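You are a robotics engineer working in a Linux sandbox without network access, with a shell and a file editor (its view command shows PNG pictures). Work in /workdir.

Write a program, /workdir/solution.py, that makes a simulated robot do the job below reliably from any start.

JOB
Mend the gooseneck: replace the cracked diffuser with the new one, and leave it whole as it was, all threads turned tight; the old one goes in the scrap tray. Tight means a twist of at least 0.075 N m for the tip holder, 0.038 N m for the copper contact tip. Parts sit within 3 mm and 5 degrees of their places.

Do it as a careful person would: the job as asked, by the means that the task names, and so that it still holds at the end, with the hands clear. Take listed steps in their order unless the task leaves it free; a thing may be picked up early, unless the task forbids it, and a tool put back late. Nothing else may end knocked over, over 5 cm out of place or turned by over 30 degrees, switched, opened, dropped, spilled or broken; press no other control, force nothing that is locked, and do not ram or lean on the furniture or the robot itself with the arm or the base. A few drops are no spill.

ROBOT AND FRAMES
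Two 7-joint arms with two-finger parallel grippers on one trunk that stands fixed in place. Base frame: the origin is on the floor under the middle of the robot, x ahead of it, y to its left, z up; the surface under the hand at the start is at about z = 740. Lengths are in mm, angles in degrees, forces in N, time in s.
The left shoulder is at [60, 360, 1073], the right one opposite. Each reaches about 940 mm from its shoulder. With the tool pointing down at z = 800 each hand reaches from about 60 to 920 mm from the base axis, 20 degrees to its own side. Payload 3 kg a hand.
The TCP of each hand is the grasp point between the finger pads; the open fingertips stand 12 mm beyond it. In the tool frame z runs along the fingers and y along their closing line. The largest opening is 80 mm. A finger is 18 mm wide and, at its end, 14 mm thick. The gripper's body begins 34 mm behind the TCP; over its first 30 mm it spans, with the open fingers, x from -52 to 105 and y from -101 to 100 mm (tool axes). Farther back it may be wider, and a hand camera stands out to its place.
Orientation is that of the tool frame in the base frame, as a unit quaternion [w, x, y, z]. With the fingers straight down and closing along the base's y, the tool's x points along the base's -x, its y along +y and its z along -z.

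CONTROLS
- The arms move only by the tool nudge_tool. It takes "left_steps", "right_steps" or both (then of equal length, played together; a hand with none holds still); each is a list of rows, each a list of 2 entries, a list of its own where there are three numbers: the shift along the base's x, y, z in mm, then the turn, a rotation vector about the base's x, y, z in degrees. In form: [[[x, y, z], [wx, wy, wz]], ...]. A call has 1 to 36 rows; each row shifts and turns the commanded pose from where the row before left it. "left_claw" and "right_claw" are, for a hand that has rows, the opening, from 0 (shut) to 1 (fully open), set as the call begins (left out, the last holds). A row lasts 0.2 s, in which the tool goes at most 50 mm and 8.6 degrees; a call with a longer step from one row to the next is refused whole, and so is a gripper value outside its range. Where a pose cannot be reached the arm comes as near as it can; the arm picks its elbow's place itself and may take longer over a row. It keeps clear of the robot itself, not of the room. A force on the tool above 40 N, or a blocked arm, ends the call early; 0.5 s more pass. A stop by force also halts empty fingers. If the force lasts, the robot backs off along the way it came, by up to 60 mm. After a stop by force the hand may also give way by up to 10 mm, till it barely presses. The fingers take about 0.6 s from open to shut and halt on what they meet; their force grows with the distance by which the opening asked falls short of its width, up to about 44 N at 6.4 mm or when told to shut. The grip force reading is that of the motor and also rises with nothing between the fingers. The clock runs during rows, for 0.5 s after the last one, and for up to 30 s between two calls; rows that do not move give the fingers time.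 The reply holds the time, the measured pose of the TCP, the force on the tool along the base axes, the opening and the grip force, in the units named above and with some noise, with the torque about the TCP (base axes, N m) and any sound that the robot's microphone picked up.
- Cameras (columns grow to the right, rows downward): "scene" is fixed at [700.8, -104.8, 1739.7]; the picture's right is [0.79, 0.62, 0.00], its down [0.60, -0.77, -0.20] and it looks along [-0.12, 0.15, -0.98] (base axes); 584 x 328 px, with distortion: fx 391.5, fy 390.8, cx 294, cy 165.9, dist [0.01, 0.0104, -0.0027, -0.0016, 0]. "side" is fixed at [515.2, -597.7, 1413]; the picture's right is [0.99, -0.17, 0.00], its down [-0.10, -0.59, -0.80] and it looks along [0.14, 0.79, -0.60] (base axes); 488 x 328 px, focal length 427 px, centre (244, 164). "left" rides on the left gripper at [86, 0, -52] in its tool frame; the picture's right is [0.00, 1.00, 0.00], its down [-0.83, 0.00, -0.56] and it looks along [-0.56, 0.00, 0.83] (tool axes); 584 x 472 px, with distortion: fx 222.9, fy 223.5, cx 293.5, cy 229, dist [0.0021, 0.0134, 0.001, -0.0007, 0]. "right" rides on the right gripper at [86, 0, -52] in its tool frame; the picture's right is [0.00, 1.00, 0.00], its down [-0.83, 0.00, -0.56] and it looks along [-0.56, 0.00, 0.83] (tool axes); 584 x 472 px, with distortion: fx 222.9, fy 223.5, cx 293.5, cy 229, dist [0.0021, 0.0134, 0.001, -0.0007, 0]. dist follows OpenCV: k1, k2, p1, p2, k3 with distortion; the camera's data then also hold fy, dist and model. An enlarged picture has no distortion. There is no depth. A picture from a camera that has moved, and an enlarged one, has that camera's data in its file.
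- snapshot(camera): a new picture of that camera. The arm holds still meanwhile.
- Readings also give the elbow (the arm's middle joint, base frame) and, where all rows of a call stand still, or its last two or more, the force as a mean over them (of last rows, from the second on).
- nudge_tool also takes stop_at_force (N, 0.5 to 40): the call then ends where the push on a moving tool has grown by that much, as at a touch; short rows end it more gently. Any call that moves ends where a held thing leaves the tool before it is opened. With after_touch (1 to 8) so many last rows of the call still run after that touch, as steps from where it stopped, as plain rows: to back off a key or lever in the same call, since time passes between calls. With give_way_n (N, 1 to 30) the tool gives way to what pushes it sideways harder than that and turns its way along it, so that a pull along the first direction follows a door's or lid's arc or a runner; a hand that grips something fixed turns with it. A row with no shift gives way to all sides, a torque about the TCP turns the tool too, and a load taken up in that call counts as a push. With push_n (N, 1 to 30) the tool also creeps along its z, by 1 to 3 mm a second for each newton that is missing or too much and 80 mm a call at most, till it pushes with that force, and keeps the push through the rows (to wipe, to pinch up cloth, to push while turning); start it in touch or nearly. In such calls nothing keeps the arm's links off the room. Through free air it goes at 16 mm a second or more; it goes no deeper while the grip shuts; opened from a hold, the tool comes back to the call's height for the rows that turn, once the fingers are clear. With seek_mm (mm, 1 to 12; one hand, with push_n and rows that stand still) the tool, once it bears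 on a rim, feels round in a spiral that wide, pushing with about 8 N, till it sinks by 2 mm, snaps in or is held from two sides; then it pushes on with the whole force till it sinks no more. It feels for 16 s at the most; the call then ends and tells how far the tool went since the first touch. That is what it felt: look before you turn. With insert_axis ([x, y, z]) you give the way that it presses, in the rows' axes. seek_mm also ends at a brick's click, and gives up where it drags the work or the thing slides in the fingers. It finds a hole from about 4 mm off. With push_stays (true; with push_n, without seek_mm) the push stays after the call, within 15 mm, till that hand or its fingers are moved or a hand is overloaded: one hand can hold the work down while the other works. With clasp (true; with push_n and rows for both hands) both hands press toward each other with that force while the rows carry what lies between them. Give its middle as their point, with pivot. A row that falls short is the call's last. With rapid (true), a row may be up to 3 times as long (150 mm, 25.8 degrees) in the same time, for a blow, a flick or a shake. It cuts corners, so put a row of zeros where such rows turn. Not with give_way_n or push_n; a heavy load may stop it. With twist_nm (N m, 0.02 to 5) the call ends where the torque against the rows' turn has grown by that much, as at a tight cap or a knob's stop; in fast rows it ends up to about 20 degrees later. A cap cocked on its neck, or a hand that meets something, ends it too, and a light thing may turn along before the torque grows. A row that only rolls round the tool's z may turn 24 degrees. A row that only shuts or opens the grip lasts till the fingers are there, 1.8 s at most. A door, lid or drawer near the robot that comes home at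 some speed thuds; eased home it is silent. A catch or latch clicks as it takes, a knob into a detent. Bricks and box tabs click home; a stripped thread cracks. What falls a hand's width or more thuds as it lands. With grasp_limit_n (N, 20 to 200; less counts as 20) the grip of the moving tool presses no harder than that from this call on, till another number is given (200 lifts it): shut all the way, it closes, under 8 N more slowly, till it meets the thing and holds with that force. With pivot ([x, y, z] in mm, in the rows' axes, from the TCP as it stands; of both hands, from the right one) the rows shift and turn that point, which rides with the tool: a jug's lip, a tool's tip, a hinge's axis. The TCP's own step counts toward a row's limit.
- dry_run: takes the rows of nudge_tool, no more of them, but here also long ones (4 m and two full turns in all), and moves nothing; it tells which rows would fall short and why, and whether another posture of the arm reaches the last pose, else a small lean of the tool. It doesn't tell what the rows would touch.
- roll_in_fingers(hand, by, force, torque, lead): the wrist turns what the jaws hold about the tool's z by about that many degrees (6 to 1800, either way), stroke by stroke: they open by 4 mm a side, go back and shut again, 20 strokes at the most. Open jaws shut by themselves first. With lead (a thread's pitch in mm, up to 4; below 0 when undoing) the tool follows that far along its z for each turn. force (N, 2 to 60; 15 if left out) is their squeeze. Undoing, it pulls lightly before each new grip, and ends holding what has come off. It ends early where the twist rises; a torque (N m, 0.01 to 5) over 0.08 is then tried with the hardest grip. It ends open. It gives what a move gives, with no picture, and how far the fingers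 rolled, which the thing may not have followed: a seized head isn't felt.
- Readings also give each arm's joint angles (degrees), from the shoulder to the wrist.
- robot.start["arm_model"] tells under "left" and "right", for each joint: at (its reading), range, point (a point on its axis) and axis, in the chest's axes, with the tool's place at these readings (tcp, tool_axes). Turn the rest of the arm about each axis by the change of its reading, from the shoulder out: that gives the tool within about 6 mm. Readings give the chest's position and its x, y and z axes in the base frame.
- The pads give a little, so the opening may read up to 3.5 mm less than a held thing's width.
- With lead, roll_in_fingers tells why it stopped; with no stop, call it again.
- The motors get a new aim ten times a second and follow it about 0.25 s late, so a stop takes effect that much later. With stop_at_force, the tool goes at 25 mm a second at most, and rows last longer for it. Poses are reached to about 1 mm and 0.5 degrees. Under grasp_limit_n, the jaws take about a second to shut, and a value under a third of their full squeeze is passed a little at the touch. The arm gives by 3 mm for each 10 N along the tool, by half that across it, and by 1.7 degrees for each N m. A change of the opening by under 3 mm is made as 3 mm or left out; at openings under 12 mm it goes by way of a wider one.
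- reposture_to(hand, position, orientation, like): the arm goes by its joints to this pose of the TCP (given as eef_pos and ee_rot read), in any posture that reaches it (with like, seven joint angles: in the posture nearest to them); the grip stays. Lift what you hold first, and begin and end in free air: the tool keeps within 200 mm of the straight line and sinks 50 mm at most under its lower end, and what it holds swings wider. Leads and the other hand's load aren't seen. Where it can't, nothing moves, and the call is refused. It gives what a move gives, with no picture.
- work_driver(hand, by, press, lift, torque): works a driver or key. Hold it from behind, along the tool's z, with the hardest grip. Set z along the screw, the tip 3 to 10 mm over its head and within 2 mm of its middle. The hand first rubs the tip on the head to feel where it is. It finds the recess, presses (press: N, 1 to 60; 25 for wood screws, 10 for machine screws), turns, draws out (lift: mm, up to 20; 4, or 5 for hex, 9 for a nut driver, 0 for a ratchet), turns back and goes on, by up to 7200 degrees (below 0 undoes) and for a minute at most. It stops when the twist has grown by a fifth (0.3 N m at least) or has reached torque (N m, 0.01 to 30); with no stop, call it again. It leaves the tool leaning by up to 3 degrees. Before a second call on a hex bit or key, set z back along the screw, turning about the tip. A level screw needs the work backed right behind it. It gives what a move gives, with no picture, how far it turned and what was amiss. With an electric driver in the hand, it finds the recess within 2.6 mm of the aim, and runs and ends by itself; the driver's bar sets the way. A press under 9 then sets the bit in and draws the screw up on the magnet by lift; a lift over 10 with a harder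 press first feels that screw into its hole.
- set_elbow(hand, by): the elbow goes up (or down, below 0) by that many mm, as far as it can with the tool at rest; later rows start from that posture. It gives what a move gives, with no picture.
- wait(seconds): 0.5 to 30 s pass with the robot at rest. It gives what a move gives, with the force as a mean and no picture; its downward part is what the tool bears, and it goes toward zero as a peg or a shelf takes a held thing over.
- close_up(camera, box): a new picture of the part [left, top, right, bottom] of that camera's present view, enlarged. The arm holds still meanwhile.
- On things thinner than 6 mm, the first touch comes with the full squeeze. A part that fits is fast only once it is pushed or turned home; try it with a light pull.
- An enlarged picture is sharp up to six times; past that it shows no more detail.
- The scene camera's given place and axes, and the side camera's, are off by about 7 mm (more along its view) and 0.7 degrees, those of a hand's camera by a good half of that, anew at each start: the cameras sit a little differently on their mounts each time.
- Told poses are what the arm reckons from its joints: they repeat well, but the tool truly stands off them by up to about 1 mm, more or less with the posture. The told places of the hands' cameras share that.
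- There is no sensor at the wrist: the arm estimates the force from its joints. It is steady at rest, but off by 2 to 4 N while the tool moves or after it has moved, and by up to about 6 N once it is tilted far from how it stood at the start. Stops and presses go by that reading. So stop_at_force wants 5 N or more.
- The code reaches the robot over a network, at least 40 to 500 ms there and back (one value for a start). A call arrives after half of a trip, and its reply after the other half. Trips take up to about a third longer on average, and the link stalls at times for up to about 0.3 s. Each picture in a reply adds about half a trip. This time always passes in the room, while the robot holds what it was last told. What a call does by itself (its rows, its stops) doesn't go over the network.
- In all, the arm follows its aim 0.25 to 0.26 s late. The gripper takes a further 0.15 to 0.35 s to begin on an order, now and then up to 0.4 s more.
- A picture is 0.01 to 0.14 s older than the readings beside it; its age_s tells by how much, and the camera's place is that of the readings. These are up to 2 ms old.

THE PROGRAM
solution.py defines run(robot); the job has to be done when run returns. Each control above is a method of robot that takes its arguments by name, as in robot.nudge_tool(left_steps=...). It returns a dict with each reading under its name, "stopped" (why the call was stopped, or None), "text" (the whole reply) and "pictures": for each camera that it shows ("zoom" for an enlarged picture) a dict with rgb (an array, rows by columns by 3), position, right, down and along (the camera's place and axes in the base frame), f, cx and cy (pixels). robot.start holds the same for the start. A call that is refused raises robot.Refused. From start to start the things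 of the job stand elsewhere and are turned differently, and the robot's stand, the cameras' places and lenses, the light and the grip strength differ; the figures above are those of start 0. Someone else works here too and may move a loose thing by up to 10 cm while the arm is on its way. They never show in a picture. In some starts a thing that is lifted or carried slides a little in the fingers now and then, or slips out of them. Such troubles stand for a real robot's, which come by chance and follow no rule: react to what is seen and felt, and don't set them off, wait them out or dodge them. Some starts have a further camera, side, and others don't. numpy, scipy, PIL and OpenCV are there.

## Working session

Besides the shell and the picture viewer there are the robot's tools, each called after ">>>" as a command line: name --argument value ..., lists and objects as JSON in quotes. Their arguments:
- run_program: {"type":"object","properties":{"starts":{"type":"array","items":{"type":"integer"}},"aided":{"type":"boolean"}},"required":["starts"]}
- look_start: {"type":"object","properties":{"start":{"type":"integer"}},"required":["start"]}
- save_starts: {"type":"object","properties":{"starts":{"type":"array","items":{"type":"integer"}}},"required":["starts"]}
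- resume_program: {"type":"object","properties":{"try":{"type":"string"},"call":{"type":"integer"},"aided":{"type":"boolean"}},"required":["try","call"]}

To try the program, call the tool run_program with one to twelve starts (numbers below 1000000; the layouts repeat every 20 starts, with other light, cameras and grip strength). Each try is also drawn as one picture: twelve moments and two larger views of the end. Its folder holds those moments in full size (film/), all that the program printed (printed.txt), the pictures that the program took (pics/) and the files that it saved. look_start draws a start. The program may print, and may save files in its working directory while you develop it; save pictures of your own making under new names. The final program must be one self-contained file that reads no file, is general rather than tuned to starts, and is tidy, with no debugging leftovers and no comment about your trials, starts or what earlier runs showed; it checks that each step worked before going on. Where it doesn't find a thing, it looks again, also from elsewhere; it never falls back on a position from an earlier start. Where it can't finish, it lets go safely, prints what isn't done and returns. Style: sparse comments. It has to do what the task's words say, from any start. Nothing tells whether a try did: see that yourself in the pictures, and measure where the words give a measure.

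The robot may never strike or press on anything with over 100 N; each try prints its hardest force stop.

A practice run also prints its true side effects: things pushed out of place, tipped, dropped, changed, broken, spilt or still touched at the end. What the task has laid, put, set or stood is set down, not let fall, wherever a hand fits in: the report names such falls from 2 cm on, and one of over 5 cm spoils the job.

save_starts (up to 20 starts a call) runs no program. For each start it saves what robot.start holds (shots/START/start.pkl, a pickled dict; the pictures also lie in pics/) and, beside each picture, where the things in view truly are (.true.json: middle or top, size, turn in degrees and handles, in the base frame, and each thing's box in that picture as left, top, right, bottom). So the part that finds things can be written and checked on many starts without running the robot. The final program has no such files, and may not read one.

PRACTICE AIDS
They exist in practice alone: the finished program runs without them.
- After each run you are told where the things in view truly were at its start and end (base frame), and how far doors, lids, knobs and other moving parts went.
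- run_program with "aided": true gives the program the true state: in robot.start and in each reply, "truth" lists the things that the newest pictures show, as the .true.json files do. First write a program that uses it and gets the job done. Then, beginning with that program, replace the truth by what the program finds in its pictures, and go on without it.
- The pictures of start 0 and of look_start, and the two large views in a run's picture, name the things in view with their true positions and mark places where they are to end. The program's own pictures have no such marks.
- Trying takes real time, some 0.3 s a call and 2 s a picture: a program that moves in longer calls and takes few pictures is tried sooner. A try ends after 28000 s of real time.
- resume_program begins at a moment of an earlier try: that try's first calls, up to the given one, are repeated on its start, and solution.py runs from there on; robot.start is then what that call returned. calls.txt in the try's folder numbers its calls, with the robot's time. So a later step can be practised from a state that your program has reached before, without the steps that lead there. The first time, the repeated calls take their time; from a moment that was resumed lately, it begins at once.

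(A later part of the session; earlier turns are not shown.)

```bash
cd /workdir && wc -l src/*.py && cat src/f_job.py
```

```text
   77 src/a_geom.py
  243 src/b_sight.py
   81 src/c_plan.py
   86 src/d_bench.py
  177 src/e_hand.py
  790 src/f_job.py
 1454 total


TIP_HEIGHT = 180.5
CRUISE_HEIGHT = 265.0
HOLDER_TORQUE = 0.16
TIP_TORQUE = 0.07
YAWS = range(-240, 241, 10)
LOOSE = slides(LEVEL, 4) + slides([UP], 1.5) + swings(LEVEL, 2) + swings([UP], 6)

Way = namedtuple("Way", "cost tcp yaw pitch opening push", defaults=[np.zeros(3)])


class Part:
    """A part and where it is.

    Heights over its foot: grip, where it is taken standing, and side_grips, where lying, the best first.
    Heights of its foot over the bench: seat, and entry, where it first has to fit the post.
    The hand may lean by up to lean while it fits the part; slope is how the part lies on the bench.
    tints are the least and the most of its tones, over those of the bench.
    """

    def __init__(self, name, tints, shape, width, grip, side_grips, seat, entry, lean, slope=0.0):
        self.name, self.shape, self.width, self.grip, self.side_grips = name, shape, width, grip, side_grips
        self.seat, self.entry, self.lean, self.slope = seat, entry, lean, slope
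        self.tints, self.pale = np.array(tints), tints[0][1] < 0
        self.foot, self.axis, self.last_seen, self.held, self.flats = None, UP, None, None, None
        self.misses, self.decoys = 0, []

    @property
    def middle(self):
        return self.foot + self.axis * self.shape.length / 2

    @property
    def base(self):
        return self.foot[2] + self.lowest(self.axis[2])

    @property
    def standing(self):
        return abs(self.axis[2]) > 0.97

    @property
    def held_straight(self):
        foot, axis = self.held
        return abs(righting_pitch(axis)) < self.lean and abs(axis[1]) < 0.08 and abs(foot @ axis + self.grip) < 0.4 * self.grip

    def place(self, foot, axis):
        self.foot, self.axis = foot, axis
        self.last_seen = self.middle

    def flip(self):
        self.place(self.foot + self.axis * self.shape.length, -self.axis)

    def lose(self, near):
        self.foot, self.axis, self.flats, self.last_seen = None, UP, None, near

    def lowest(self, rise):
        """The height of the part's lowest point over its foot, given the sine of its axis's rise."""
        radii, heights = self.shape.outline.T
        level = np.sqrt(np.maximum(1 - rise ** 2, 0))
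        return np.min(np.multiply.outer(rise, heights) - np.multiply.outer(level, radii), -1)

    def coloured(self, hand, view, foot, axis):
        """Whether the picture has the part's colour at this place, taken against the bench's."""
        tones = sample(view.tones, view.project(self.shape.skin(foot, axis, view.eye)))
        tint = np.median(tones, (0, 1)) - hand.table_tones
        return np.all((self.tints[0] < tint) & (tint < self.tints[1]))

    def seek(self, hand, view, guesses, reach, freedoms, tries=3):
        return locate(view, self.shape, guesses, reach, freedoms, tries=tries, possible=partial(self.coloured, hand, view))

    def accept(self, foot, axis, share, least=0.6):
        """Takes a fit for the part's place if it is good enough; a diffuser stays the way round that it was."""
        if share >= least:
            reverse = self.shape is DIFFUSER and axis @ self.axis < 0
            self.place(foot, axis)
            if reverse:
                self.flip()
        return share >= least

    def obstacle(self):
        radius, length = self.shape.radius, self.shape.length
        lean = np.linalg.norm(self.axis[:2])
        top = self.middle[2] + abs(self.axis[2]) * length / 2 + lean * radius
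        return Prism(self.middle, (max(0, lean * length / 2 - radius), 0), top, bearing(self.axis), radius)

    def resting(self, foot, axis, stand):
        """For the part at this foot and axis in the tool: the cost, pitch and TCP height of its best put-down."""
        pitches = np.arange(-70.0, 71)
        ups = np.column_stack([-np.sin(np.radians(pitches)), 0 * pitches, -np.cos(np.radians(pitches))])
        rises = np.clip(ups @ axis, -1, 1)
        heights = -(ups @ foot + self.lowest(rises))
        tilts = np.degrees(np.arccos(rises if stand else np.abs(rises)))
        costs = np.where(tilts < 12, 2 * tilts, 60 * stand + 2 * np.abs(tilts - 90 - self.slope)) + 0.1 * np.abs(pitches)
        costs += 100 * np.maximum(0, 1.5 - heights - (hand_points(40) @ ups.T).min(0))
        best = np.argmin(costs)
        return costs[best], pitches[best], heights[best]


class Job:
    def __init__(self, robot):
        self.robot = robot
        self.setbacks = Trouble, robot.Refused, ValueError, ArithmeticError, cv2.error
        self.main, self.helper = self.hands = Hand(robot, "right"), Hand(robot, "left")
        self.nozzle = Part("nozzle", [(-1.4, 0.03, -0.2), (0.7, 1.0, 1.05)], NOZZLE, 25.7,
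                           grip=58, side_grips=(52, 64, 35, 18), seat=97, entry=142, lean=10)
        self.holder = Part("tip holder", [(-1.4, 0.22, 0.25), (0.7, 1.15, 1.4)], HOLDER, 15,
                           grip=15.5, side_grips=(19, 12), seat=139.5, entry=146, lean=3, slope=7.5)
        diffuser = dict(shape=DIFFUSER, width=18.8, grip=16, side_grips=(18, 21, 13, 9), seat=115.5, entry=139, lean=20)
        self.old = Part("cracked diffuser", [(-1.4, 0.16, -0.05), (0.5, 0.95, 0.5)], **diffuser)
        self.new = Part("new diffuser", [(-0.7, -0.2, -0.25), (1.6, 0.14, 0.3)], **diffuser)
        self.parts = self.nozzle, self.holder, self.old, self.new
        self.floor = TABLE_Z
        self.post = self.tray = self.leaflet = None
        self.stand, self.stand_yaw = [], 0.0
        self.way, self.failed_ways, self.bad_spots = None, [], []

    # Moving about

    def cruise(self, hand):
        """The height to travel at. A part is carried no higher than needed, even if it hangs by its very end."""
        if not hand.holding:
            return self.floor + CRUISE_HEIGHT
        return max(thing.top for thing in self.obstacles() if thing is not self.leaflet) + hand.holding.shape.length + 22

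    def other(self, hand):
        return self.hands[hand is self.hands[0]]

    def rise(self, hand):
        if hand.pos[2] < self.cruise(hand) - 5:
            hand.move(hand.within_reach(at_height(hand.pos, self.cruise(hand)), hand.yaw, hand.pitch))
        hand.raise_elbow()

    def withdraw(self, hand):
        home = np.array([420.0, -480.0 * hand.sign, self.floor + 390])
        if np.linalg.norm(hand.pos - home) > 20:
            self.rise(hand)
            hand.glide(hand.route(home, 0, 0))

    def travel(self, hand, point, yaw, pitch=0.0, opening=None, height=None):
        self.withdraw(self.other(hand))
        self.rise(hand)
        point = at_height(point, self.floor + height if height else self.cruise(hand))
        hand.glide(hand.route(point, yaw, pitch), opening=opening)

    def on_post(self, part):
        return part.foot is not None and apart(part.foot, self.post) < 8 and part.foot[2] > self.floor + 80

    def obstacles(self, but=None):
        parts = [part.obstacle() for part in self.parts if part.foot is not None and part is not but]
        return self.stand + parts + [thing for thing in (self.leaflet, self.tray) if thing]

    def ground(self, spot):
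        if self.stand and self.stand[0].distance(at_height(spot, self.floor)) < 0:
            return self.floor + PLATE
        return self.floor + Tray.BOTTOM * (self.tray is not None and self.tray.room(spot) > 0)

    def room(self, hand, obstacles, way):
        """How far the hand and forearm stay from the obstacles."""
        axes, room = attitude(way.yaw, way.pitch), np.inf
        path = np.linspace(0, 1, 1 + int(np.linalg.norm(way.push) / 20))[:, None, None] * way.push
        body = way.tcp + hand_points(way.opening) @ axes.T + path, 0
        for (points, radius), obstacle in product((body, (hand.forearm(way.tcp, axes) + path, FOREARM_RADIUS)), obstacles):
            room = min(room, obstacle.distance(points).min() - radius)
            if room < 0 or points[..., 2].min() - radius < self.floor + 0.5:
                return 0.0
        return room

    def choose(self, hand, part, ways):
        """The best of the ways that is clear and that the arm can follow."""
        obstacles, ranked = self.obstacles(part), []
        if self.on_post(part):
            obstacles = [thing for thing in obstacles if apart(thing.centre, self.post) > 20]
        for way in sorted(ways, key=lambda way: way.cost):
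            cost, tcp, yaw, pitch, _, push = way
            if len(ranked) > 40 and cost > ranked[0].cost:
                break
            room = self.room(hand, obstacles, way)
            if room > 2.5 and all(hand.reaches(tcp + by, yaw, pitch) for by in (push, 55 * UP)):
                cost += 40 / room + max(0, 25 - room) + 0.02 * abs(yaw - hand.yaw)
                cost += 60 * sum(np.abs(np.r_[tcp, yaw, pitch] - failed).max() < 12 for failed in self.failed_ways)
                insort(ranked, way._replace(cost=cost), key=lambda way: way.cost)
        for way in ranked[:40]:
            self.withdraw(self.other(hand))
            _, tcp, yaw, pitch, _, push = way
            above = hand.route(at_height(tcp, self.cruise(hand)), yaw, pitch)
            beyond = tcp + push - 8 * UP, yaw, pitch + 4 * np.sign(pitch)
            if hand.can_follow(above + [(tcp, yaw, pitch), beyond]):
                self.way = np.r_[tcp, yaw, pitch]
                return way
        return None

    # Looking

    def survey(self):
        for x in (600, 500, 680):
            for hand in self.hands:
                hand.move([x, -215 * hand.sign, self.floor + 390], 0, 0, opening=80)
            views = [hand.look() for hand in self.hands]
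            plans = [Plan(view, self.floor) for view in views]
            self.leaflet = self.leaflet or find_leaflet(plans)
            for hand, view, plan in zip(self.hands, views, plans):
                hand.table_tones = plan.table
                self.tray = find_tray(view, self.floor) or self.tray
                if self.post is None:
                    self.find_post(hand, view, plans)
                if self.new.foot is None:
                    self.scan(hand, view, self.new, 0.76)
            if self.leaflet and self.tray and self.post is not None and self.new.foot is not None:
                break
        if self.post is None or not self.tray:
            raise Lost("the gooseneck or the scrap tray is not to be seen")
        if not self.main.reaches(at_height(self.post, self.cruise(self.main))):
            self.main, self.helper = self.helper, self.main

    def find_post(self, hand, view, plans):
        seat = self.floor + self.nozzle.seat
        for spot in Plan(view, seat + NOZZLE.length / 2).spots(self.nozzle, self.leaflet, 4):
            close, foot = hand.zoom(spot, 75), at_height(spot, seat)
            for reach in (35, 10):
                foot, _, share = locate(close, NOZZLE, [(at_height(foot, seat), UP)], reach, slides(np.eye(3), 5))
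            if share > 0.55:
                self.stand_yaw = find_stand_yaw(plans, foot)
                self.place_post(foot)
                return

    def place_post(self, point):
        self.post = at_height(point, 0)
        self.stand = stand_prisms(self.post, self.floor, self.stand_yaw)

    def sight_tip(self, hand, tip):
        """The contact tip's end in the nozzle's mouth, as the camera places it, with the view."""
        aim = tip
        for radius in (26, 55, 26):
            view = hand.zoom(aim, radius)
            ray = unit(aim - view.eye)
            guesses = [(aim + depth * ray, UP) for depth in (-15, -10, -5, 0, 5, 10, 15)]
            aim, _, share = locate(view, NOZZLE_MOUTH, guesses, radius - 12, slides(np.eye(3), 4), level=False, tries=4)
            face, _, face_share = refine(view, TIP_FACE, aim, UP, slides(across(ray), 0.5), reaches=(5, 3))
            if radius == 26:
                if min(share, face_share) > 0.6:
                    return view, face
                aim = tip
        raise Trouble("the contact tip is not to be seen in the nozzle")

    def calibrate(self, hand):
        """Sights the tip from all round, which gives both its place and the camera's seat on the hand."""
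        tip, sights = at_height(self.post, self.floor + TIP_HEIGHT), []

        def misses(unknown):
            point, mount, rows = at_height(unknown, self.floor + TIP_HEIGHT), unknown[2:], []
            for view, seen in sights:
                miss, ray = (point - view.remount(mount).eye) @ view.axes - seen, unit(seen)
                rows.append(miss - 0.6 * ray * (miss @ ray))
            return np.r_[np.concatenate(rows) / 0.1, mount[:3] / 4, mount[3:] / 0.5]

        def solve():
            fit = least_squares(misses, np.r_[tip[:2], np.zeros(6)])
            if np.abs(fit.fun).max() > 8:
                hand.mount = np.zeros(6)
                raise Trouble("the views of the tip disagree")
            hand.post, hand.mount = at_height(fit.x, 0), fit.x[2:]
            return at_height(hand.post, self.floor + TIP_HEIGHT)

        self.travel(hand, tip, 0, opening=80)
        for height, yaw in ((85, 0), (22, 0), (22, 90), (22, 180), (85, 180)):
            yaw *= hand.sign
            hand.move(hand.within_reach(tip + height * UP, yaw), yaw, 0)
            view, seen = self.sight_tip(hand, tip)
            sights.append((view, (seen - view.eye) @ view.axes))
            tip = solve()
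        if hand is self.main:
            self.gauge_height(hand, tip)
            self.place_post(solve())
            for part in (self.nozzle, self.holder, self.old):
                part.place(at_height(self.post, self.floor + part.seat), UP)

    def gauge_height(self, hand, tip):
        """Touches the nozzle's mouth with the shut fingertips."""
        hand.move(tip + 28 * UP, 0, 0, opening=0)
        if not hand.shift(-28 * UP, 2, touch=6):
            raise Trouble("the nozzle is not where it was seen")
        self.floor = hand.pos[2] - 12.5 - TIP_HEIGHT
        hand.shift(20 * UP)

    def measure_tray(self, hand):
        for height in (CRUISE_HEIGHT, 360, CRUISE_HEIGHT):
            self.travel(hand, self.tray.centre + [30, 0, 0], 0, height=height)
            expected, self.tray = self.tray, find_tray(hand.look(), self.floor) or self.tray
            if self.tray is not expected and apart(self.tray.centre, expected.centre) < 25:
                return

    def in_sight(self, view, point, part):
        line = point + np.linspace(0, 1, 120)[:, None] * (view.eye - point)
        things = [thing for thing in self.obstacles(part) if thing is not self.tray]
        hidden = any(np.any((thing.distance(line) < -2) & (line[:, 2] > thing.bottom)) for thing in things)
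        return view.shows(view.project(point)) and not hidden

    def examine(self, hand, part, spot, least=0.68):
        """Looks closely for the part about a spot: standing, lying or, beside other things, leaning."""
        shape = part.shape
< truncated lines 309-479 >
...h))
        self.rise(hand)

    def approach(self, hand, part, way):
        """Hovers over the part for a close look. Returns where to grip, or None if that needs planning anew."""
        before, axis = part.middle, part.axis
        self.travel(hand, way.tcp, way.yaw, way.pitch, way.opening)
        hover = at_height(way.tcp, max(way.tcp[2] + 30, part.obstacle().top + 28))
        tight = not self.on_post(part) and self.room(hand, self.obstacles(part), way) < 12
        if hand.move(hover, way.yaw, way.pitch, touch=8 if tight else None):
            raise Trouble(f"the hand does not get down to the {part.name}")
        if self.on_post(part):
            if self.examine_post(hand, part):
                return at_height(hand.post, part.foot[2] + part.grip)
        else:
            view = hand.zoom(before, part.shape.length / 2 + 18)
            if part.accept(*part.seek(hand, view, [(part.foot, axis)], 8, LOOSE)):
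                if part is self.new and ends_mixed_up(view, part.foot, part.axis):
                    part.flip()
                if part.axis @ axis < 0.97 or apart(part.middle, before) > 6:
                    return None
                return way.tcp + np.clip(part.middle - before, [-6, -6, -0.5], [6, 6, 3])
            part.decoys.append(before)
        part.lose(before)
        self.failed_ways.append(self.way)
        return None

    def take(self, hand, part, tcp):
        mounted, opening = self.on_post(part), hand.width
        blocked = hand.move(tcp + 8 * UP, step=5, touch=8)
        if not blocked:
            hand.centre(np.zeros(3), tcp, 0.5)
            hand.shift(UP * (tcp[2] - hand.pos[2]), 4, touch=8)
            part.held = hand.local(part.foot) * [1, 0 if part.standing else 1, 1], part.axis @ hand.axes
            if mounted and part is self.holder:
                self.unscrew(hand)
            else:
                hand.grip(0)
        if blocked or not part.width - 7 < hand.width < max(part.shape.length, part.width) + 3:
            hand.grip(opening)
            raise Trouble(f"the fingers missed the {part.name}")
        hand.holding, part.foot, part.misses, part.decoys, self.failed_ways = part, None, 0, [], []
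        hand.shift(20 * UP, 4)
        clear = self.floor + (TIP_HEIGHT if part is self.nozzle else self.holder.entry) + part.grip + 8
        if mounted and hand.pos[2] < clear:
            hand.shift(UP * (clear - hand.pos[2]))
        self.rise(hand)

    def unscrew(self, hand):
        for force in (25, 25, 25, 45, 45):
            if "come off" in hand.roll(by=-1800, lead=-1, force=force)[1]:
                return
        raise Trouble("the tip holder does not come off")

    def fetch(self, part, hand, straight=False):
        """Ends with the part in this hand; a lying or far one is first stood where that hand can take it from above."""
        for _ in range(12):
            self.find(part, hand)
            means = (self.grasps, self.sweeps) if part.misses < 3 else (self.sweeps, self.grasps)
            for ways, taker in product(means, (hand, self.other(hand))):
                way = self.choose(taker, part, ways(taker, part))
                if way:
                    break
            else:
                part.decoys.append(part.middle)
                raise Stuck(f"no hand can get at the {part.name}")
            part.misses += 1
            if way.push.any():
                self.sweep(taker, part, way)
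                continue
            tcp = self.approach(taker, part, way)
            if tcp is not None:
                self.take(taker, part, tcp)
                if taker is hand and (part.held_straight or not straight):
                    return
                self.put_aside(taker, part, hand)
        raise Trouble(f"the {part.name} is not to be had straight in the fingers")

    def put_down(self, hand, part, spot):
        """Sets the held part down by touch; returns False if the hand has no room there."""
        self.inspect(hand, part)
        foot, axis = part.held
        _, pitch, height = part.resting(foot, axis, part is not self.old)
        ways, outward, away = [], heading(hand.azimuth(spot)), heading(bearing(spot - self.post))
        for yaw in YAWS:
            axes = attitude(yaw, pitch)
            tcp = at_height(spot - axes @ (foot + axis * part.shape.length / 2), spot[2] + height)
            # A hand leans best sideways with its wrist away from the post, now or when it takes a lying part again.
            lean = axes @ axis - axes[:, 2]
            cost = 40 * abs(outward @ lean + 0.2) - 15 * away @ lean + 0.05 * abs(yaw - hand.azimuth(spot)) * (abs(pitch) < 20)
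            ways.append(Way(cost, tcp, yaw, pitch, min(80, hand.width + 18)))
        way = self.choose(hand, part, ways)
        if not way:
            return False
        _, tcp, yaw, pitch, opening, _ = way
        self.travel(hand, tcp, yaw, pitch)
        hand.move(at_height(tcp, max(tcp[2] + 18, spot[2] + part.shape.length + 30)), yaw, pitch)
        if not hand.shift(tcp - 8 * UP - hand.pos, 3, touch=6) or hand.pos[2] > tcp[2] + 12:
            self.rise(hand)
            return False
        part.flats = yaw if part is self.holder and hand.width < 14.6 and abs(pitch) < 5 else None
        part.place(hand.world(foot), hand.axes @ axis)
        hand.grip(opening)
        hand.shift(25 * UP, 6)
        self.rise(hand)
        return True

    def free_spots(self, part, hands):
        """Places on the bench well away from everything and from the bench's edge, near the gooseneck."""
        spots = at_height(self.post, self.floor) + block((-200, 100), (-400, 200), (0, 0), 25)
        costs = 0.2 * apart(spots, self.post + [-60, -60, 0]) + 0.3 * np.maximum(0, self.post[0] - 100 - spots[:, 0])
        for obstacle in self.obstacles(part):
            tall = obstacle.top > self.floor + 60
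            costs += np.maximum(0, 110 + 40 * tall + 50 * (part is self.nozzle) - obstacle.distance(spots))
        for spot in spots[np.argsort(costs)]:
            reached = all(330 < apart(spot, hand.shoulder) < 730 for hand in hands)
            if reached and all(apart(spot, bad) > 60 for bad in self.bad_spots):
                yield spot

    def put_aside(self, hand, part, taker=None):
        clear = None
        for _, spot in zip(range(6), self.free_spots(part, (hand, taker or hand))):
            self.travel(hand, spot, 10 * round(hand.azimuth(spot) / 10))
            if Plan(hand.look(), self.floor).plain(spot, 50):
                clear = spot
                if self.put_down(hand, part, spot):
                    if not self.examine(hand, part, part.middle):
                        self.find(part, hand)
                    self.bad_spots += [spot] * (not part.standing)
                    return
            self.bad_spots.append(spot)
        self.bad_spots = []
        self.let_go(hand, part, next(self.free_spots(part, [hand])) if clear is None else clear)
        self.find(part, hand)

    def let_go(self, hand, part, spot):
        """Lowers the part until it bears, however it sits in the fingers."""
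        self.travel(hand, spot, hand.azimuth(spot))
        hand.shift(UP * (self.floor + 8 - hand.pos[2]), 5, touch=6)
        hand.grip(min(80, hand.width + 18))
        part.lose(spot)
        self.rise(hand)

    # The steps

    def take_off(self, part):
        self.find(part, self.main)
        if self.on_post(part):
            self.fetch(part, self.main)
            self.put_aside(self.main, part)

    def tray_hand(self):
        return min(self.hands, key=lambda hand: apart(self.tray.centre, hand.shoulder))

    def in_tray(self, part):
        hand = self.tray_hand()
        self.measure_tray(hand)
        self.find(part, hand)
        return self.tray.room(part.middle) > 0

    def scrap(self, part):
        hand = self.tray_hand()
        try:
            self.fetch(part, hand)
        except Stuck:
            if self.in_tray(part):
                return
            raise
        self.measure_tray(hand)
        if not self.put_down(hand, part, at_height(self.tray.centre, self.floor + Tray.BOTTOM)):
            raise Trouble("the hand does not get into the tray")
        if not self.in_tray(part):
            raise Trouble(f"the {part.name} is not in the tray")

    def check_scrap(self, part):
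        if not self.in_tray(part):
            self.scrap(part)

    def offer(self, hand, part, yaw):
        """Lowers the held part onto the post until it bears, and returns how high its foot then stands."""
        self.travel(hand, hand.post, yaw)
        over = TIP_HEIGHT + 9 if part is self.nozzle else self.holder.entry + 10
        probes = [np.zeros(3)] * 4 + [radius * heading(a + 45 * radius) for radius in (0.8, 1.5) for a in (0, 180, 90, 270)]
        for stage, probe in enumerate(probes):
            if not self.inspect(hand, part):
                raise Trouble(f"the {part.name} is not to be made out in the fingers")
            if not part.held_straight:
                raise Trouble(f"the {part.name} has shifted in the fingers")
            foot, axis = part.held
            pitch = righting_pitch(axis)
            if stage == 0 or abs(pitch - hand.pitch) > 1.5:
                height = self.floor + over if stage == 0 else hand.world(foot)[2]
                hand.move(at_height(hand.post, height) - attitude(yaw, pitch) @ foot, yaw, pitch, step=10, touch=8)
            if stage == 0:
                continue
            hand.centre(foot, hand.post + probe)
            goal = part.entry + 2.5 if stage == 1 else part.seat - 3
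            touched = hand.shift(UP * (self.floor + goal - hand.world(foot)[2]), 3, touch=7)
            height = hand.world(foot)[2] - self.floor
            if stage > 1 and height < part.entry - (1.4 if part is self.holder else 8):
                return height
            if touched:
                hand.shift(3 * UP)
        raise Trouble(f"the {part.name} does not go onto the post")

    def seated(self, part):
        return self.on_post(part) and part.foot[2] < self.floor + part.seat + 1.3

    def let_go_and_check(self, hand, part):
        part.lose(self.post)
        hand.grip(part.width + 24)
        hand.shift(UP * (self.floor + part.seat + part.shape.length + 30 - hand.pos[2]))
        if not (self.examine_post(hand, part) and self.seated(part)):
            raise Trouble(f"the {part.name} is not in its seat")

    def fit_diffuser(self, part):
        if part.foot is None:
            self.find(part, self.main)
        if not self.seated(part):
            self.fetch(part, self.main, straight=True)
            self.offer(self.main, part, 180 * self.main.sign * (righting_pitch(part.held[1]) < -5))
            self.let_go_and_check(self.main, part)

    def tighten(self, hand, force, torque, turns):
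        rolled = 0.0
        while rolled < 360 * turns:
            angle, why = hand.roll(by=min(1800, 360 * turns), lead=1, force=force, torque=torque)
            rolled += max(angle, 30)
            if "torque asked for" in why:
                return
            if "shut on nothing" in why:
                break
        raise Trouble("the thread does not come tight")

    def fit_holder(self, part):
        hand = self.main
        self.fetch(part, hand, straight=True)
        self.offer(hand, part, 180 * hand.sign)
        hand.move(hand.pos - 1.5 * UP, 0, 0)
        hand.holding = None
        part.lose(self.post)
        self.tighten(hand, 25, HOLDER_TORQUE, 6)
        self.let_go_and_check(hand, part)

    def tighten_tip(self, part):
        hand = self.main
        self.travel(hand, hand.post, 0, opening=26)
        hand.move(at_height(hand.post, self.floor + TIP_HEIGHT + 16), 0, 0)
        hand.centre(np.zeros(3), hand.post)
        hand.shift(UP * (self.floor + TIP_HEIGHT - 9.5 - hand.pos[2]), 5, touch=8)
        self.tighten(hand, 45, TIP_TORQUE, 2)
        # The pads slip on the tip before its thread can strip, so a last short turn takes it right to its stop.
        hand.grip(0)
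        hand.play([[[0, 0, 0], [0, 0, -2]]] * 7)
        self.let_go_and_check(hand, part)

    def fit_nozzle(self, part):
        hand = self.main
        self.fetch(part, hand, straight=True)
        height = self.offer(hand, part, 0)
        hand.shift(UP * (part.seat - 12 - height), 2, touch=24)
        self.let_go_and_check(hand, part)

    def regroup(self):
        """Ends with both hands empty and up."""
        for hand, _ in product(self.hands, range(4)):
            if self.way is not None:
                self.failed_ways.append(self.way)
                self.way = None
            try:
                if not hand.holding and hand.pos[2] < self.cruise(hand) - 5 and hand.width > 4:
                    hand.grip(min(80, hand.width + 8))
                self.rise(hand)
                if hand.holding:
                    self.put_aside(hand, hand.holding)
                    self.way = None
            except self.setbacks as trouble:
                print(trouble)

    def attempt(self, step, subject):
        patience = 40
        while patience > 0:
            try:
                step(subject)
                return True
            except self.setbacks as trouble:
                print(trouble)
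                self.regroup()
                patience -= {Slip: 1, Lost: patience}.get(type(trouble), 4)
        return False

    def steps(self):
        return [("look over the bench", lambda _: self.survey(), None),
                ("measure the gooseneck", lambda _: self.calibrate(self.main), None),
                ("measure it with the other hand", lambda _: self.calibrate(self.helper), None),
                ("measure the scrap tray", lambda _: self.measure_tray(self.tray_hand()), None),
                ("take off the nozzle", self.take_off, self.nozzle),
                ("unscrew the tip holder", self.take_off, self.holder),
                ("put the cracked diffuser in the scrap tray", self.scrap, self.old),
                ("fit the new diffuser", self.fit_diffuser, self.new),
                ("screw the tip holder tight", self.fit_holder, self.holder),
                ("tighten the contact tip", self.tighten_tip, self.holder),
                ("push the nozzle home", self.fit_nozzle, self.nozzle),
                ("see that the cracked diffuser lies in the tray", self.check_scrap, self.old)]

    def mend(self, steps):
        undone = []
        for index, (words, step, subject) in enumerate(steps):
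            # The scrap tray can wait: it is seen to once more at the end.
            if not self.attempt(step, subject) and (step != self.scrap or self.on_post(self.old)):
                undone = [words for words, _, _ in steps[index:]]
                break
        for hand in self.hands:
            self.attempt(self.withdraw, hand)
        print("Not done: " + "; ".join(undone) + "." if undone else "The gooseneck is mended.")


def run(robot):
    job = Job(robot)
    job.mend(job.steps())
```

```bash
cd /workdir && cat src/e_hand.py && cat dev/build.sh dev/ed.py dev/ev.sh
```

```text
STILL = [[0, 0, 0], [0, 0, 0]]
WRIST_LENGTH, WRIST_OFFSET, FOREARM_RADIUS = 207.0, 88.0, 66.0


class Hand:
    """An arm with its gripper and camera."""

    def __init__(self, robot, side):
        self.robot, self.side = robot, side
        self.sign = 1 if side == "right" else -1
        self.shoulder = np.array(robot.start["chest position"]) + robot.start["arm_model"][side]["point"][0]
        self.holding = None
        self.note(robot.start)
        self.optics = robot.start["pictures"][side]
        pos, axes = View(self.optics).told
        self.lens, self.lens_axes = self.local(pos), self.axes.T @ axes
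        self.mount = np.zeros(6)
        self.table_tones = None
        self.post = None

    def note(self, reply):
        """Takes in the readings; the joints tell how far round the wrist is wound."""
        w, x, y, z = reply[f"{self.side}_ee_rot"]
        self.pos, self.axes = np.array(reply[f"{self.side}_eef_pos"]), Rotation.from_quat([x, y, z, w]).as_matrix()
        self.width = reply[f"{self.side}_grip_width"]
        self.joints = reply[f"{self.side}_joint angles"]
        rough = self.sign * (self.joints[0] + self.joints[2] - self.joints[6])
        self.yaw = rough + wrap(bearing(self.axes[:, 1]) - 90 - rough)
        self.pitch = float(np.degrees(np.arctan2(self.axes[:, 2] @ heading(self.yaw), -self.axes[2, 2])))

    def local(self, points):
        return (points - self.pos) @ self.axes

    def world(self, points):
        return self.pos + points @ self.axes.T

    def azimuth(self, point):
        return bearing(point - self.shoulder)

    def to_elbow(self, wrist):
        """The way from the wrist to where the elbow about stands."""
        span = wrist - self.shoulder
        lift = np.sqrt(max(0, 365 ** 2 - (np.linalg.norm(span) - 70) ** 2 / 4))
        return lift * unit(UP - span * span[2] / (span @ span)) - 0.6 * span

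    def reaches(self, pos, yaw=None, pitch=0.0):
        along = attitude(yaw or 0.0, pitch)[:, 2]
        wrist, azimuth = pos - WRIST_LENGTH * along, self.azimuth(pos)
        back = self.shoulder - wrist
        rise = back @ along
        if not 300 < np.hypot(np.linalg.norm(back - rise * along) - WRIST_OFFSET, rise) < 715:
            return False
        if abs(pitch) > 8 and (along + unit(self.to_elbow(wrist))) @ heading(azimuth) > -0.08:
            return False
        return yaw is None or -100 <= self.sign * (yaw - azimuth) <= 190

    def forearm(self, pos, axes):
        """The centres of balls that cover the wrist and forearm at this pose."""
        along = axes[:, 2]
        to_elbow = self.to_elbow(pos - WRIST_LENGTH * along)
        aside = unit(np.cross(along, to_elbow))
        joint = pos - WRIST_LENGTH * along + WRIST_OFFSET * np.cross(aside, along)
        return joint + np.array([[0, 0], [45, 0], [85, 0], [85, 0.15], [60, 0.3]]) @ [self.sign * aside, to_elbow]

    def within_reach(self, pos, yaw=None, pitch=0.0):
        """The point, drawn in toward the shoulder or pushed out from it as far as need be."""
        outward = heading(self.azimuth(pos))
        for shift in sorted(range(-500, 300, 5), key=abs):
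            if self.reaches(pos + shift * outward, yaw, pitch):
                return pos + shift * outward
        return pos

    def route(self, pos, yaw, pitch):
        """Poses that lead to this one within reach, with the fingers straight down on the way."""
        setting_out = [(self.within_reach(self.pos), self.yaw, 0)] * (abs(self.pitch) > 8)
        arriving = [(self.within_reach(pos), yaw, 0)] * bool(abs(pitch) > 8)
        return setting_out + arriving + [(self.within_reach(pos, yaw, pitch), yaw, pitch)]

    def rows(self, poses, step, swing=8.0):
        """Rows that lead from here through poses of (position, yaw, pitch)."""
        rows, (pos, yaw, pitch), axes = [], (self.pos, self.yaw, self.pitch), self.axes
        for to, to_yaw, to_pitch in poses:
            count = int(1 + max(np.linalg.norm(to - pos) / step, np.hypot(to_yaw - yaw, to_pitch - pitch) / swing))
            shares = np.linspace(0, 1, count + 1)
            if count > 2 and 20 < step <= 50:
                shares = np.r_[0, 0.35 / count, shares[1:-1], 1 - 0.35 / count, 1]
            askew = Rotation.from_matrix(axes @ attitude(yaw, pitch).T).as_rotvec(degrees=True)
            for share, part in zip(shares[1:], np.diff(shares)):
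                then = turn(askew * (1 - share)) @ attitude(yaw + share * (to_yaw - yaw), pitch + share * (to_pitch - pitch))
                twist = Rotation.from_matrix(then @ axes.T).as_rotvec(degrees=True)
                rows.append([((to - pos) * part).round(3).tolist(), twist.round(3).tolist()])
                axes = then
            pos, yaw, pitch = to, to_yaw, to_pitch
        return rows

    def can_follow(self, poses):
        try:
            reply = self.robot.dry_run(**{f"{self.side}_steps": self.rows(poses, 120, 30)})
        except self.robot.Refused:
            return False
        return "would fall short" not in reply["text"]

    def play(self, rows, opening=None, touch=None):
        """Returns whether the tool met the force given as touch."""
        options = {} if touch is None else {"stop_at_force": touch}
        if opening is not None:
            options[f"{self.side}_claw"] = min(1.0, opening / 80)
        for first in range(0, len(rows), 36):
            reply = self.robot.nudge_tool(**{f"{self.side}_steps": rows[first:first + 36]}, **options)
            self.note(reply)
            if "left the tool" in reply["text"]:
                self.note(self.robot.wait(seconds=0.5))
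            if self.holding and self.width < 4:
                part, self.holding = self.holding, None
                part.lose(self.pos)
                raise Slip(f"the {part.name} slipped out of the fingers")
            if "as much as was asked" in reply["text"]:
                return True
            if reply["stopped"] or "out of reach" in reply["text"]:
                raise Trouble(f"the {self.side} arm was stopped or fell short")
        return False

    def glide(self, poses, step=45.0, **options):
        return self.play(self.rows(poses, step), **options)

    def move(self, pos, yaw=None, pitch=None, **options):
        pose = np.asarray(pos, float), self.yaw if yaw is None else yaw, self.pitch if pitch is None else pitch
        return self.glide([pose], **options)

    def shift(self, by, step=10.0, **options):
        count = int(1 + np.linalg.norm(by) / step)
        return self.play([[(by / count).round(3).tolist(), [0, 0, 0]]] * count, **options)

    def centre(self, carried, target, within=0.3):
        """Brings a point that rides with the tool over the target."""
        for _ in range(4):
            miss = at_height(target - self.world(carried), 0)
            if np.linalg.norm(miss) < within:
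                return
            # The arm sticks and slips by half a millimetre, so small misses are only half made up.
            self.shift(miss * (0.9 if np.linalg.norm(miss) > 1 else 0.4))

    def grip(self, opening):
        if opening:
            self.holding = None
        self.play([STILL] * 3, opening=opening)

    def raise_elbow(self):
        """A twisted upper arm would swing the elbow far out on the way home."""
        if abs(wrap(self.joints[2], 180)) > 50:
            with suppress(self.robot.Refused):
                self.note(self.robot.set_elbow(hand=self.side, by=150))

    def roll(self, **how):
        reply = self.robot.roll_in_fingers(hand=self.side, **how)
        self.note(reply)
        return reply.get("fingers rolled", 0.0), reply["stopped"] or ""

    def pixel(self, point):
        """Where the camera's plain picture shows a point, and how deep the point lies."""
        local = (self.local(point) - self.lens - self.lens_axes @ self.mount[:3]) @ self.lens_axes @ turn(self.mount[3:])
        optics = self.optics
        lens = np.array([[optics["f"], 0, optics["cx"]], [0, optics.get("fy", optics["f"]), optics["cy"]], [0, 0, 1.0]])
        return cv2.projectPoints(local[None], np.zeros(3), np.zeros(3), lens, optics.get("dist"))[0].ravel(), local[2]

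    def look(self):
        return View(self.robot.snapshot(camera=self.side)["pictures"][self.side], self.mount)

    def zoom(self, point, radius):
        pixel, depth = self.pixel(point)
        size = np.array(self.optics["rgb"].shape[1::-1])
        box = np.round(size * np.clip(2 * radius * self.optics["f"] / max(depth, 1) / size[1], 0.17, 1))
        corner = np.clip(np.round(pixel - box / 2), 0, size - box)
        reply = self.robot.close_up(camera=self.side, box=np.r_[corner, corner + box].astype(int).tolist())
        return View(next(iter(reply["pictures"].values())), self.mount)
#!/bin/bash
cd /workdir; cat src/[a-f]_*.py dev/spy2.py "$@" > solution.py; python -c "import ast;ast.parse(open('solution.py').read())"; python -m pyflakes solution.py 2>/dev/null | grep -v redefin
def sub(p,a,b,n=1):
    s=open(p).read(); assert s.count(a)==n,(p,a,s.count(a)); open(p,'w').write(s.replace(a,b))
J='src/f_job.py'; H='src/e_hand.py'; P='src/c_plan.py'; B='src/d_bench.py'; G='src/a_geom.py'; S='src/b_sight.py'
#!/bin/bash
# usage: ev.sh RUNPREFIX : drops, landing places and troubles
for d in /workdir/runs/$1*; do echo "== $(basename $d)"; python - $d <<'P'
import re,sys,numpy as np
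n=0; post=None; want=None; last=None
for l in open(sys.argv[1]+'/log.txt'):
    m=re.match(r'  (\d+) ',l)
    if m: n=int(m[1])
    m=re.match(r'\s+CAL right \[(.*?)\]',l)
    if m: post=np.array(m[1].split(),float)+[0,0,740]
    if 'leant' in l or 'limit at 40' in l or ('out of reach' in l and 'set_' not in l and ' dry ' not in l): print('  ',n,'**',re.sub(r'.* g\d+ ','',l.strip())[:110])
    if l.startswith('@@'): em=re.search(r'\[.*\]',l)[0]
    if l.startswith('!!!'):
        if 'slipped' in l: want=(n,l[8:].split(' slipped')[0],locals().pop('em','real'))
        elif l!=last: print('  ',n,l[4:110].strip())
        last=l
    m=re.match(r'\s+REC (.*?) True ([\d.]+).*TRUE \[(.*?)\] tilt (\d+)',l)
    if m and want and m[1]==want[1]: print('  ',want[0],'slip',want[1],want[2],'-> found',n,m[2],(np.array(m[3].split(','),float)-post).round().astype(int),'tilt',m[4]); want=None
    if 'WAY' in l and not l.strip().endswith('None') and '[0., 0., 0.]' not in l: print('  ',n,'sweep',re.sub(r'np.float64|array|\s+|(?<=\.\d)\d+','',l[9:])[:120])
if want: print('  ',want,'never found')
P
done
```

```bash
cd /workdir && sed -n 305,482p src/f_job.py
```

```text
        guesses = []
        for base, axis in product({self.ground(spot + 12 * heading(float(a))) for a in range(0, 360, 90)}, axes):
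            middle = view.on_level(view.project(spot), base - part.lowest(axis[2]) + axis[2] * shape.length / 2)
            guesses.append((middle - axis * shape.length / 2, axis))
        foot, axis, share = part.seek(hand, view, guesses, 25, LOOSE, 10 if crowded else 5)
        middle = foot + axis * shape.length / 2
        least = min(0.86, least + 0.05 * sum(apart(middle, decoy) < 35 for decoy in part.decoys))
        return self.in_sight(view, middle, part) and part.accept(foot, axis, share, least)

    def examine_post(self, hand, part):
        seat, travel = at_height(hand.post, self.floor + part.seat), part.entry - part.seat + 3
        view = hand.zoom(seat + UP * (part.shape.length + travel) / 2, (part.shape.length + travel) / 2 + 10)
        guesses = [(seat + height * UP, UP) for height in np.arange(0, travel, 2)]
        freedoms = slides(LEVEL, 0.6) + slides([UP], 2) + swings(LEVEL, 1)
        part.axis = UP
        return part.accept(*part.seek(hand, view, guesses, 1.5, freedoms))

    def scan(self, hand, view, part, least):
        """Examines the likeliest spots of a wide view."""
        level = self.floor + part.shape.radius
        spots = [spot for spot in Plan(view, level).spots(part, self.leaflet, 16) if self.in_sight(view, spot + 8 * UP, part)][:7]
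        if self.tray and part.last_seen is not None and self.in_sight(view, at_height(self.tray.centre, level), part):
            spots += [at_height(self.tray.centre + k * self.tray.frame[:, 0], level) for k in (0, -40, 40)]
        return any(self.examine(hand, part, spot, least) for spot in spots)

    def overlook(self, point, prefer, twist=0, height=None):
        """Brings a hand's camera over a point and returns that hand."""
        hand = min((prefer, self.other(prefer)),
                   key=lambda hand: max(800, apart(point, hand.shoulder)) + 10 * max(42, hand.sign * hand.azimuth(point)))
        yaw = hand.azimuth(point) + twist * hand.sign
        self.travel(hand, point - 20 * heading(yaw), yaw, opening=80, height=height)
        return hand

    def find(self, part, prefer):
        """Brings the part's place up to date, searching the bench if it has gone."""
        if self.on_post(part):
            return
        if part.foot is not None and self.examine(self.overlook(part.middle, prefer), part, part.middle):
            return
        near = self.post if part.last_seen is None else part.last_seen
        part.lose(near)
        self.robot.wait(seconds=2)
        if apart(near, self.post) < 40:
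            self.travel(self.main, self.post, 0, opening=80)
            if self.examine_post(self.main, part):
                return
        close_by = [(near, 0), (near - [180, 0, 0], 0), (near, 100), (near, 180), (near, -80)]
        all_over = [(self.post + [dx, dy, 0], 0) for dy in (-50, -380, 300) for dx in (-20, -240)]
        for (least, height), (point, twist) in product(((0.76, 360), (0.66, CRUISE_HEIGHT)), close_by + all_over):
            hand = self.overlook(point, prefer, twist, height)
            if self.scan(hand, hand.look(), part, least):
                self.examine(self.overlook(part.middle, prefer, twist), part, part.middle)
                return
        raise Lost(f"the {part.name} is nowhere to be seen")

    def inspect(self, hand, part):
        """Measures how the part sits in the fingers: first about where it was, then wherever it may have slid."""
        shape, (foot, axis) = part.shape, part.held

        def behind_pads(points):
            x, y, z = (hand.local(points) - [hand.lens[0], 0, hand.lens[2]]).T
            return (np.abs(np.degrees(np.arctan2(-x, z)) - 57) < 8) & (np.abs(y) > hand.width / 2 - 2.2)

        def between_pads(foot, axis):
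            core = hand.local(foot + np.linspace(0, shape.length, 40)[:, None] * axis)
            return np.any(np.all(np.abs(core) < [12, 3.5, 14], 1))

        def possible(foot, axis):
            return between_pads(foot, axis) and part.coloured(hand, view, foot, axis)

        x, y, z = hand.axes.T
        best, far = 0.62, int(20 + 0.3 * shape.length)
        near_by = product([0], (0, -3, 3), (0, -3, 3), (0, -3, 3))
        all_over = product((0, -6, 6), range(-42, 43, 7), (0, -6, 6), range(-8, far, 4))
        for margin, play, changes in ((14, 0.7, near_by), (far, 2, all_over)):
            view = hand.zoom(hand.world(foot + axis * shape.length / 2), shape.length / 2 + margin)
            swung = [(turn([skew, tilt, 0]), [dx, 0, dz]) for skew, tilt, dx, dz in changes]
            guesses = [(hand.world(swing @ (foot + slid)), hand.axes @ swing @ axis) for swing, slid in swung]
            freedoms = slides([x, z], 2) + slides([y], play) + swings([y], 3) + swings([x, z], play)
            seen, seen_axis, share = locate(view, shape, [guess for guess in guesses if between_pads(*guess)] or guesses,
                                            (1 + play, 3), freedoms, behind_pads, False, 8, possible)
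            if share > best:
                best, part.held = share + 0.03, (hand.local(seen), seen_axis @ hand.axes)
            if best > (0.73 if part.pale else 0.8):
                break
        return best > 0.62

    # Taking up and putting down

    def skimming(self, part, axes):
        """The TCP's height at which the fingers just clear what the part rests on."""
        return max(part.base, self.floor) + 1.5 - (finger_points(0) @ axes[2]).min()

    def grasps(self, hand, part):
        if part.standing:
            grip = part.middle + UP * (part.grip - part.shape.length / 2)
            ways = [(0 if part.flats is None else 0.4 * abs(wrap(yaw - part.flats, 60)), grip, yaw, pitch)
                    for yaw, pitch in product(YAWS, (0,) if self.on_post(part) else (0, 15, -15, 30, -30))]
        else:
            grips = [(8 * rank, part.foot + part.axis * height) for rank, height in enumerate(part.side_grips)]
            ways = [(*grip, bearing(part.axis) + 180 * turns, pitch)
                    for grip, turns, pitch in product(grips, range(-2, 3), (32, 16, 0, -25, -40, -52))]
        width, obstacles = part.width if part.standing else 2 * part.shape.radius, self.obstacles(part)
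        for cost, tcp, yaw, pitch in ways:
            axes = attitude(yaw, pitch)
            tcp = at_height(tcp, max(tcp[2], self.skimming(part, axes)))
            if hand.reaches(tcp, yaw, pitch) and part.obstacle().distance(tcp + HAND_BODY @ axes.T).min() > 2:
                cost += part.resting((part.foot - tcp) @ axes, part.axis @ axes, part is not self.old)[0] + 0.5 * abs(pitch)
                cost += 80 * (part.axis[2] > 0.97 and abs(pitch) > part.lean)
                cost += 30 * (clearance(obstacles, np.linspace(part.middle, tcp + 35 * UP + axes @ hand.lens, 20)) < 2)
                yield Way(cost, tcp, yaw, pitch, width + 24)
                yield Way(cost + 14, tcp, yaw, pitch, width + 10)

    def ways_out(self, part):
        """The straight moves that take the part farther into the open, each with its cost."""
        obstacles, shape = self.obstacles(part), part.shape
        core = part.middle + np.linspace(-1, 1, 5)[:, None] * part.axis * (shape.length / 2 - shape.radius)

        def crowding(point):
            ranges = [60 if thing.top > self.floor + 60 else 20 for thing in obstacles]
            near = np.exp(-np.divide([thing.distance(at_height(point, self.floor)) for thing in obstacles], ranges)).sum()
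            return near + np.exp(max(self.post[0] - 220 - point[0], abs(point[1] - self.post[1]) - 420) / 30)

        for forward in heading(np.arange(0, 360, 22.5)):
            gaps = np.minimum.accumulate([clearance(obstacles, core + by * forward) for by in range(0, 91, 5)])
            for length in (25, 50, 90):
                gain = 1 - crowding(part.middle + length * forward) / crowding(part.middle)
                if gain > 0.1 and gaps[length // 5] > min(gaps[0], shape.radius) - 3:
                    yield 0.1 * length - 100 * gain, length * forward

    def sweeps(self, hand, part):
        """Ways to bring the part into the open: dragged between the fingers, or pushed from behind with them shut."""
        shape, body = part.shape, part.obstacle()
        pushes = [] if self.on_post(part) else list(self.ways_out(part))
        for yaw, pitch in product(range(-210, 211, 15), (0, 15, 32, -25, -40, -52)):
            axes = attitude(yaw, pitch)
            middle = at_height(part.middle, self.skimming(part, axes) + 1)
            if not hand.reaches(middle, yaw, pitch):
                continue
            skew = abs(part.axis @ axes[:, 1])
            opening = round(shape.length * skew + 2 * shape.radius * np.sqrt(max(0, 1 - skew ** 2)) + 9)
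            for (cost, push), aside in product(pushes, (0, -1, 1)):
                cost += 0.3 * abs(pitch) + 15 * abs(aside)
                tcp = middle + 7 * aside * heading(yaw)
                if opening < 70 and body.distance(tcp + HAND_BODY @ axes.T).min() > 2:
                    yield Way(cost, tcp, yaw, pitch, opening, push)
                if yaw % 30 == 0:
                    forward, side = unit(push), unit(np.cross(UP, push))
                    tcp = middle + aside * side * max(7, 0.35 * shape.length * abs(side @ part.axis))
                    points = tcp + hand_points(0) @ axes.T
                    tcp -= forward * next(by for by in range(16, 400, 4) if body.distance(points - by * forward).min() > 4)
                    cost += 25 + 0.5 * abs(wrap(yaw - bearing(push), 90)) - 10 * abs(forward @ part.axis)
                    for lift in (0, PLATE):
                        yield Way(cost + 2 * lift, tcp + lift * UP, yaw, pitch, 0, push + 6 * forward)

    def sweep(self, hand, part, way):
        self.travel(hand, way.tcp, way.yaw, way.pitch, way.opening)
        if hand.move(way.tcp, way.yaw, way.pitch, touch=8):
            raise Trouble(f"the fingers do not get down beside the {part.name}")
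        hand.grip(0)
        hand.shift(way.push + 2 * UP, 5, touch=8)
        part.place(part.foot + at_height(hand.pos - way.tcp, 0), part.axis)
        part.misses = 0
        if way.opening:
            hand.grip(way.opening)
        else:
            hand.shift(-5 * unit(way.push))
        self.rise(hand)

    def approach(self, hand, part, way):
        """Hovers over the part for a close look. Returns where to grip, or None if that needs planning anew."""
        before, axis = part.middle, part.axis
        self.travel(hand, way.tcp, way.yaw, way.pitch, way.opening)
        hover = at_height(way.tcp, max(way.tcp[2] + 30, part.obstacle().top + 28))
        tight = not self.on_post(part) and self.room(hand, self.obstacles(part), way) < 12
        if hand.move(hover, way.yaw, way.pitch, touch=8 if tight else None):
            raise Trouble(f"the hand does not get down to the {part.name}")
        if self.on_post(part):
```

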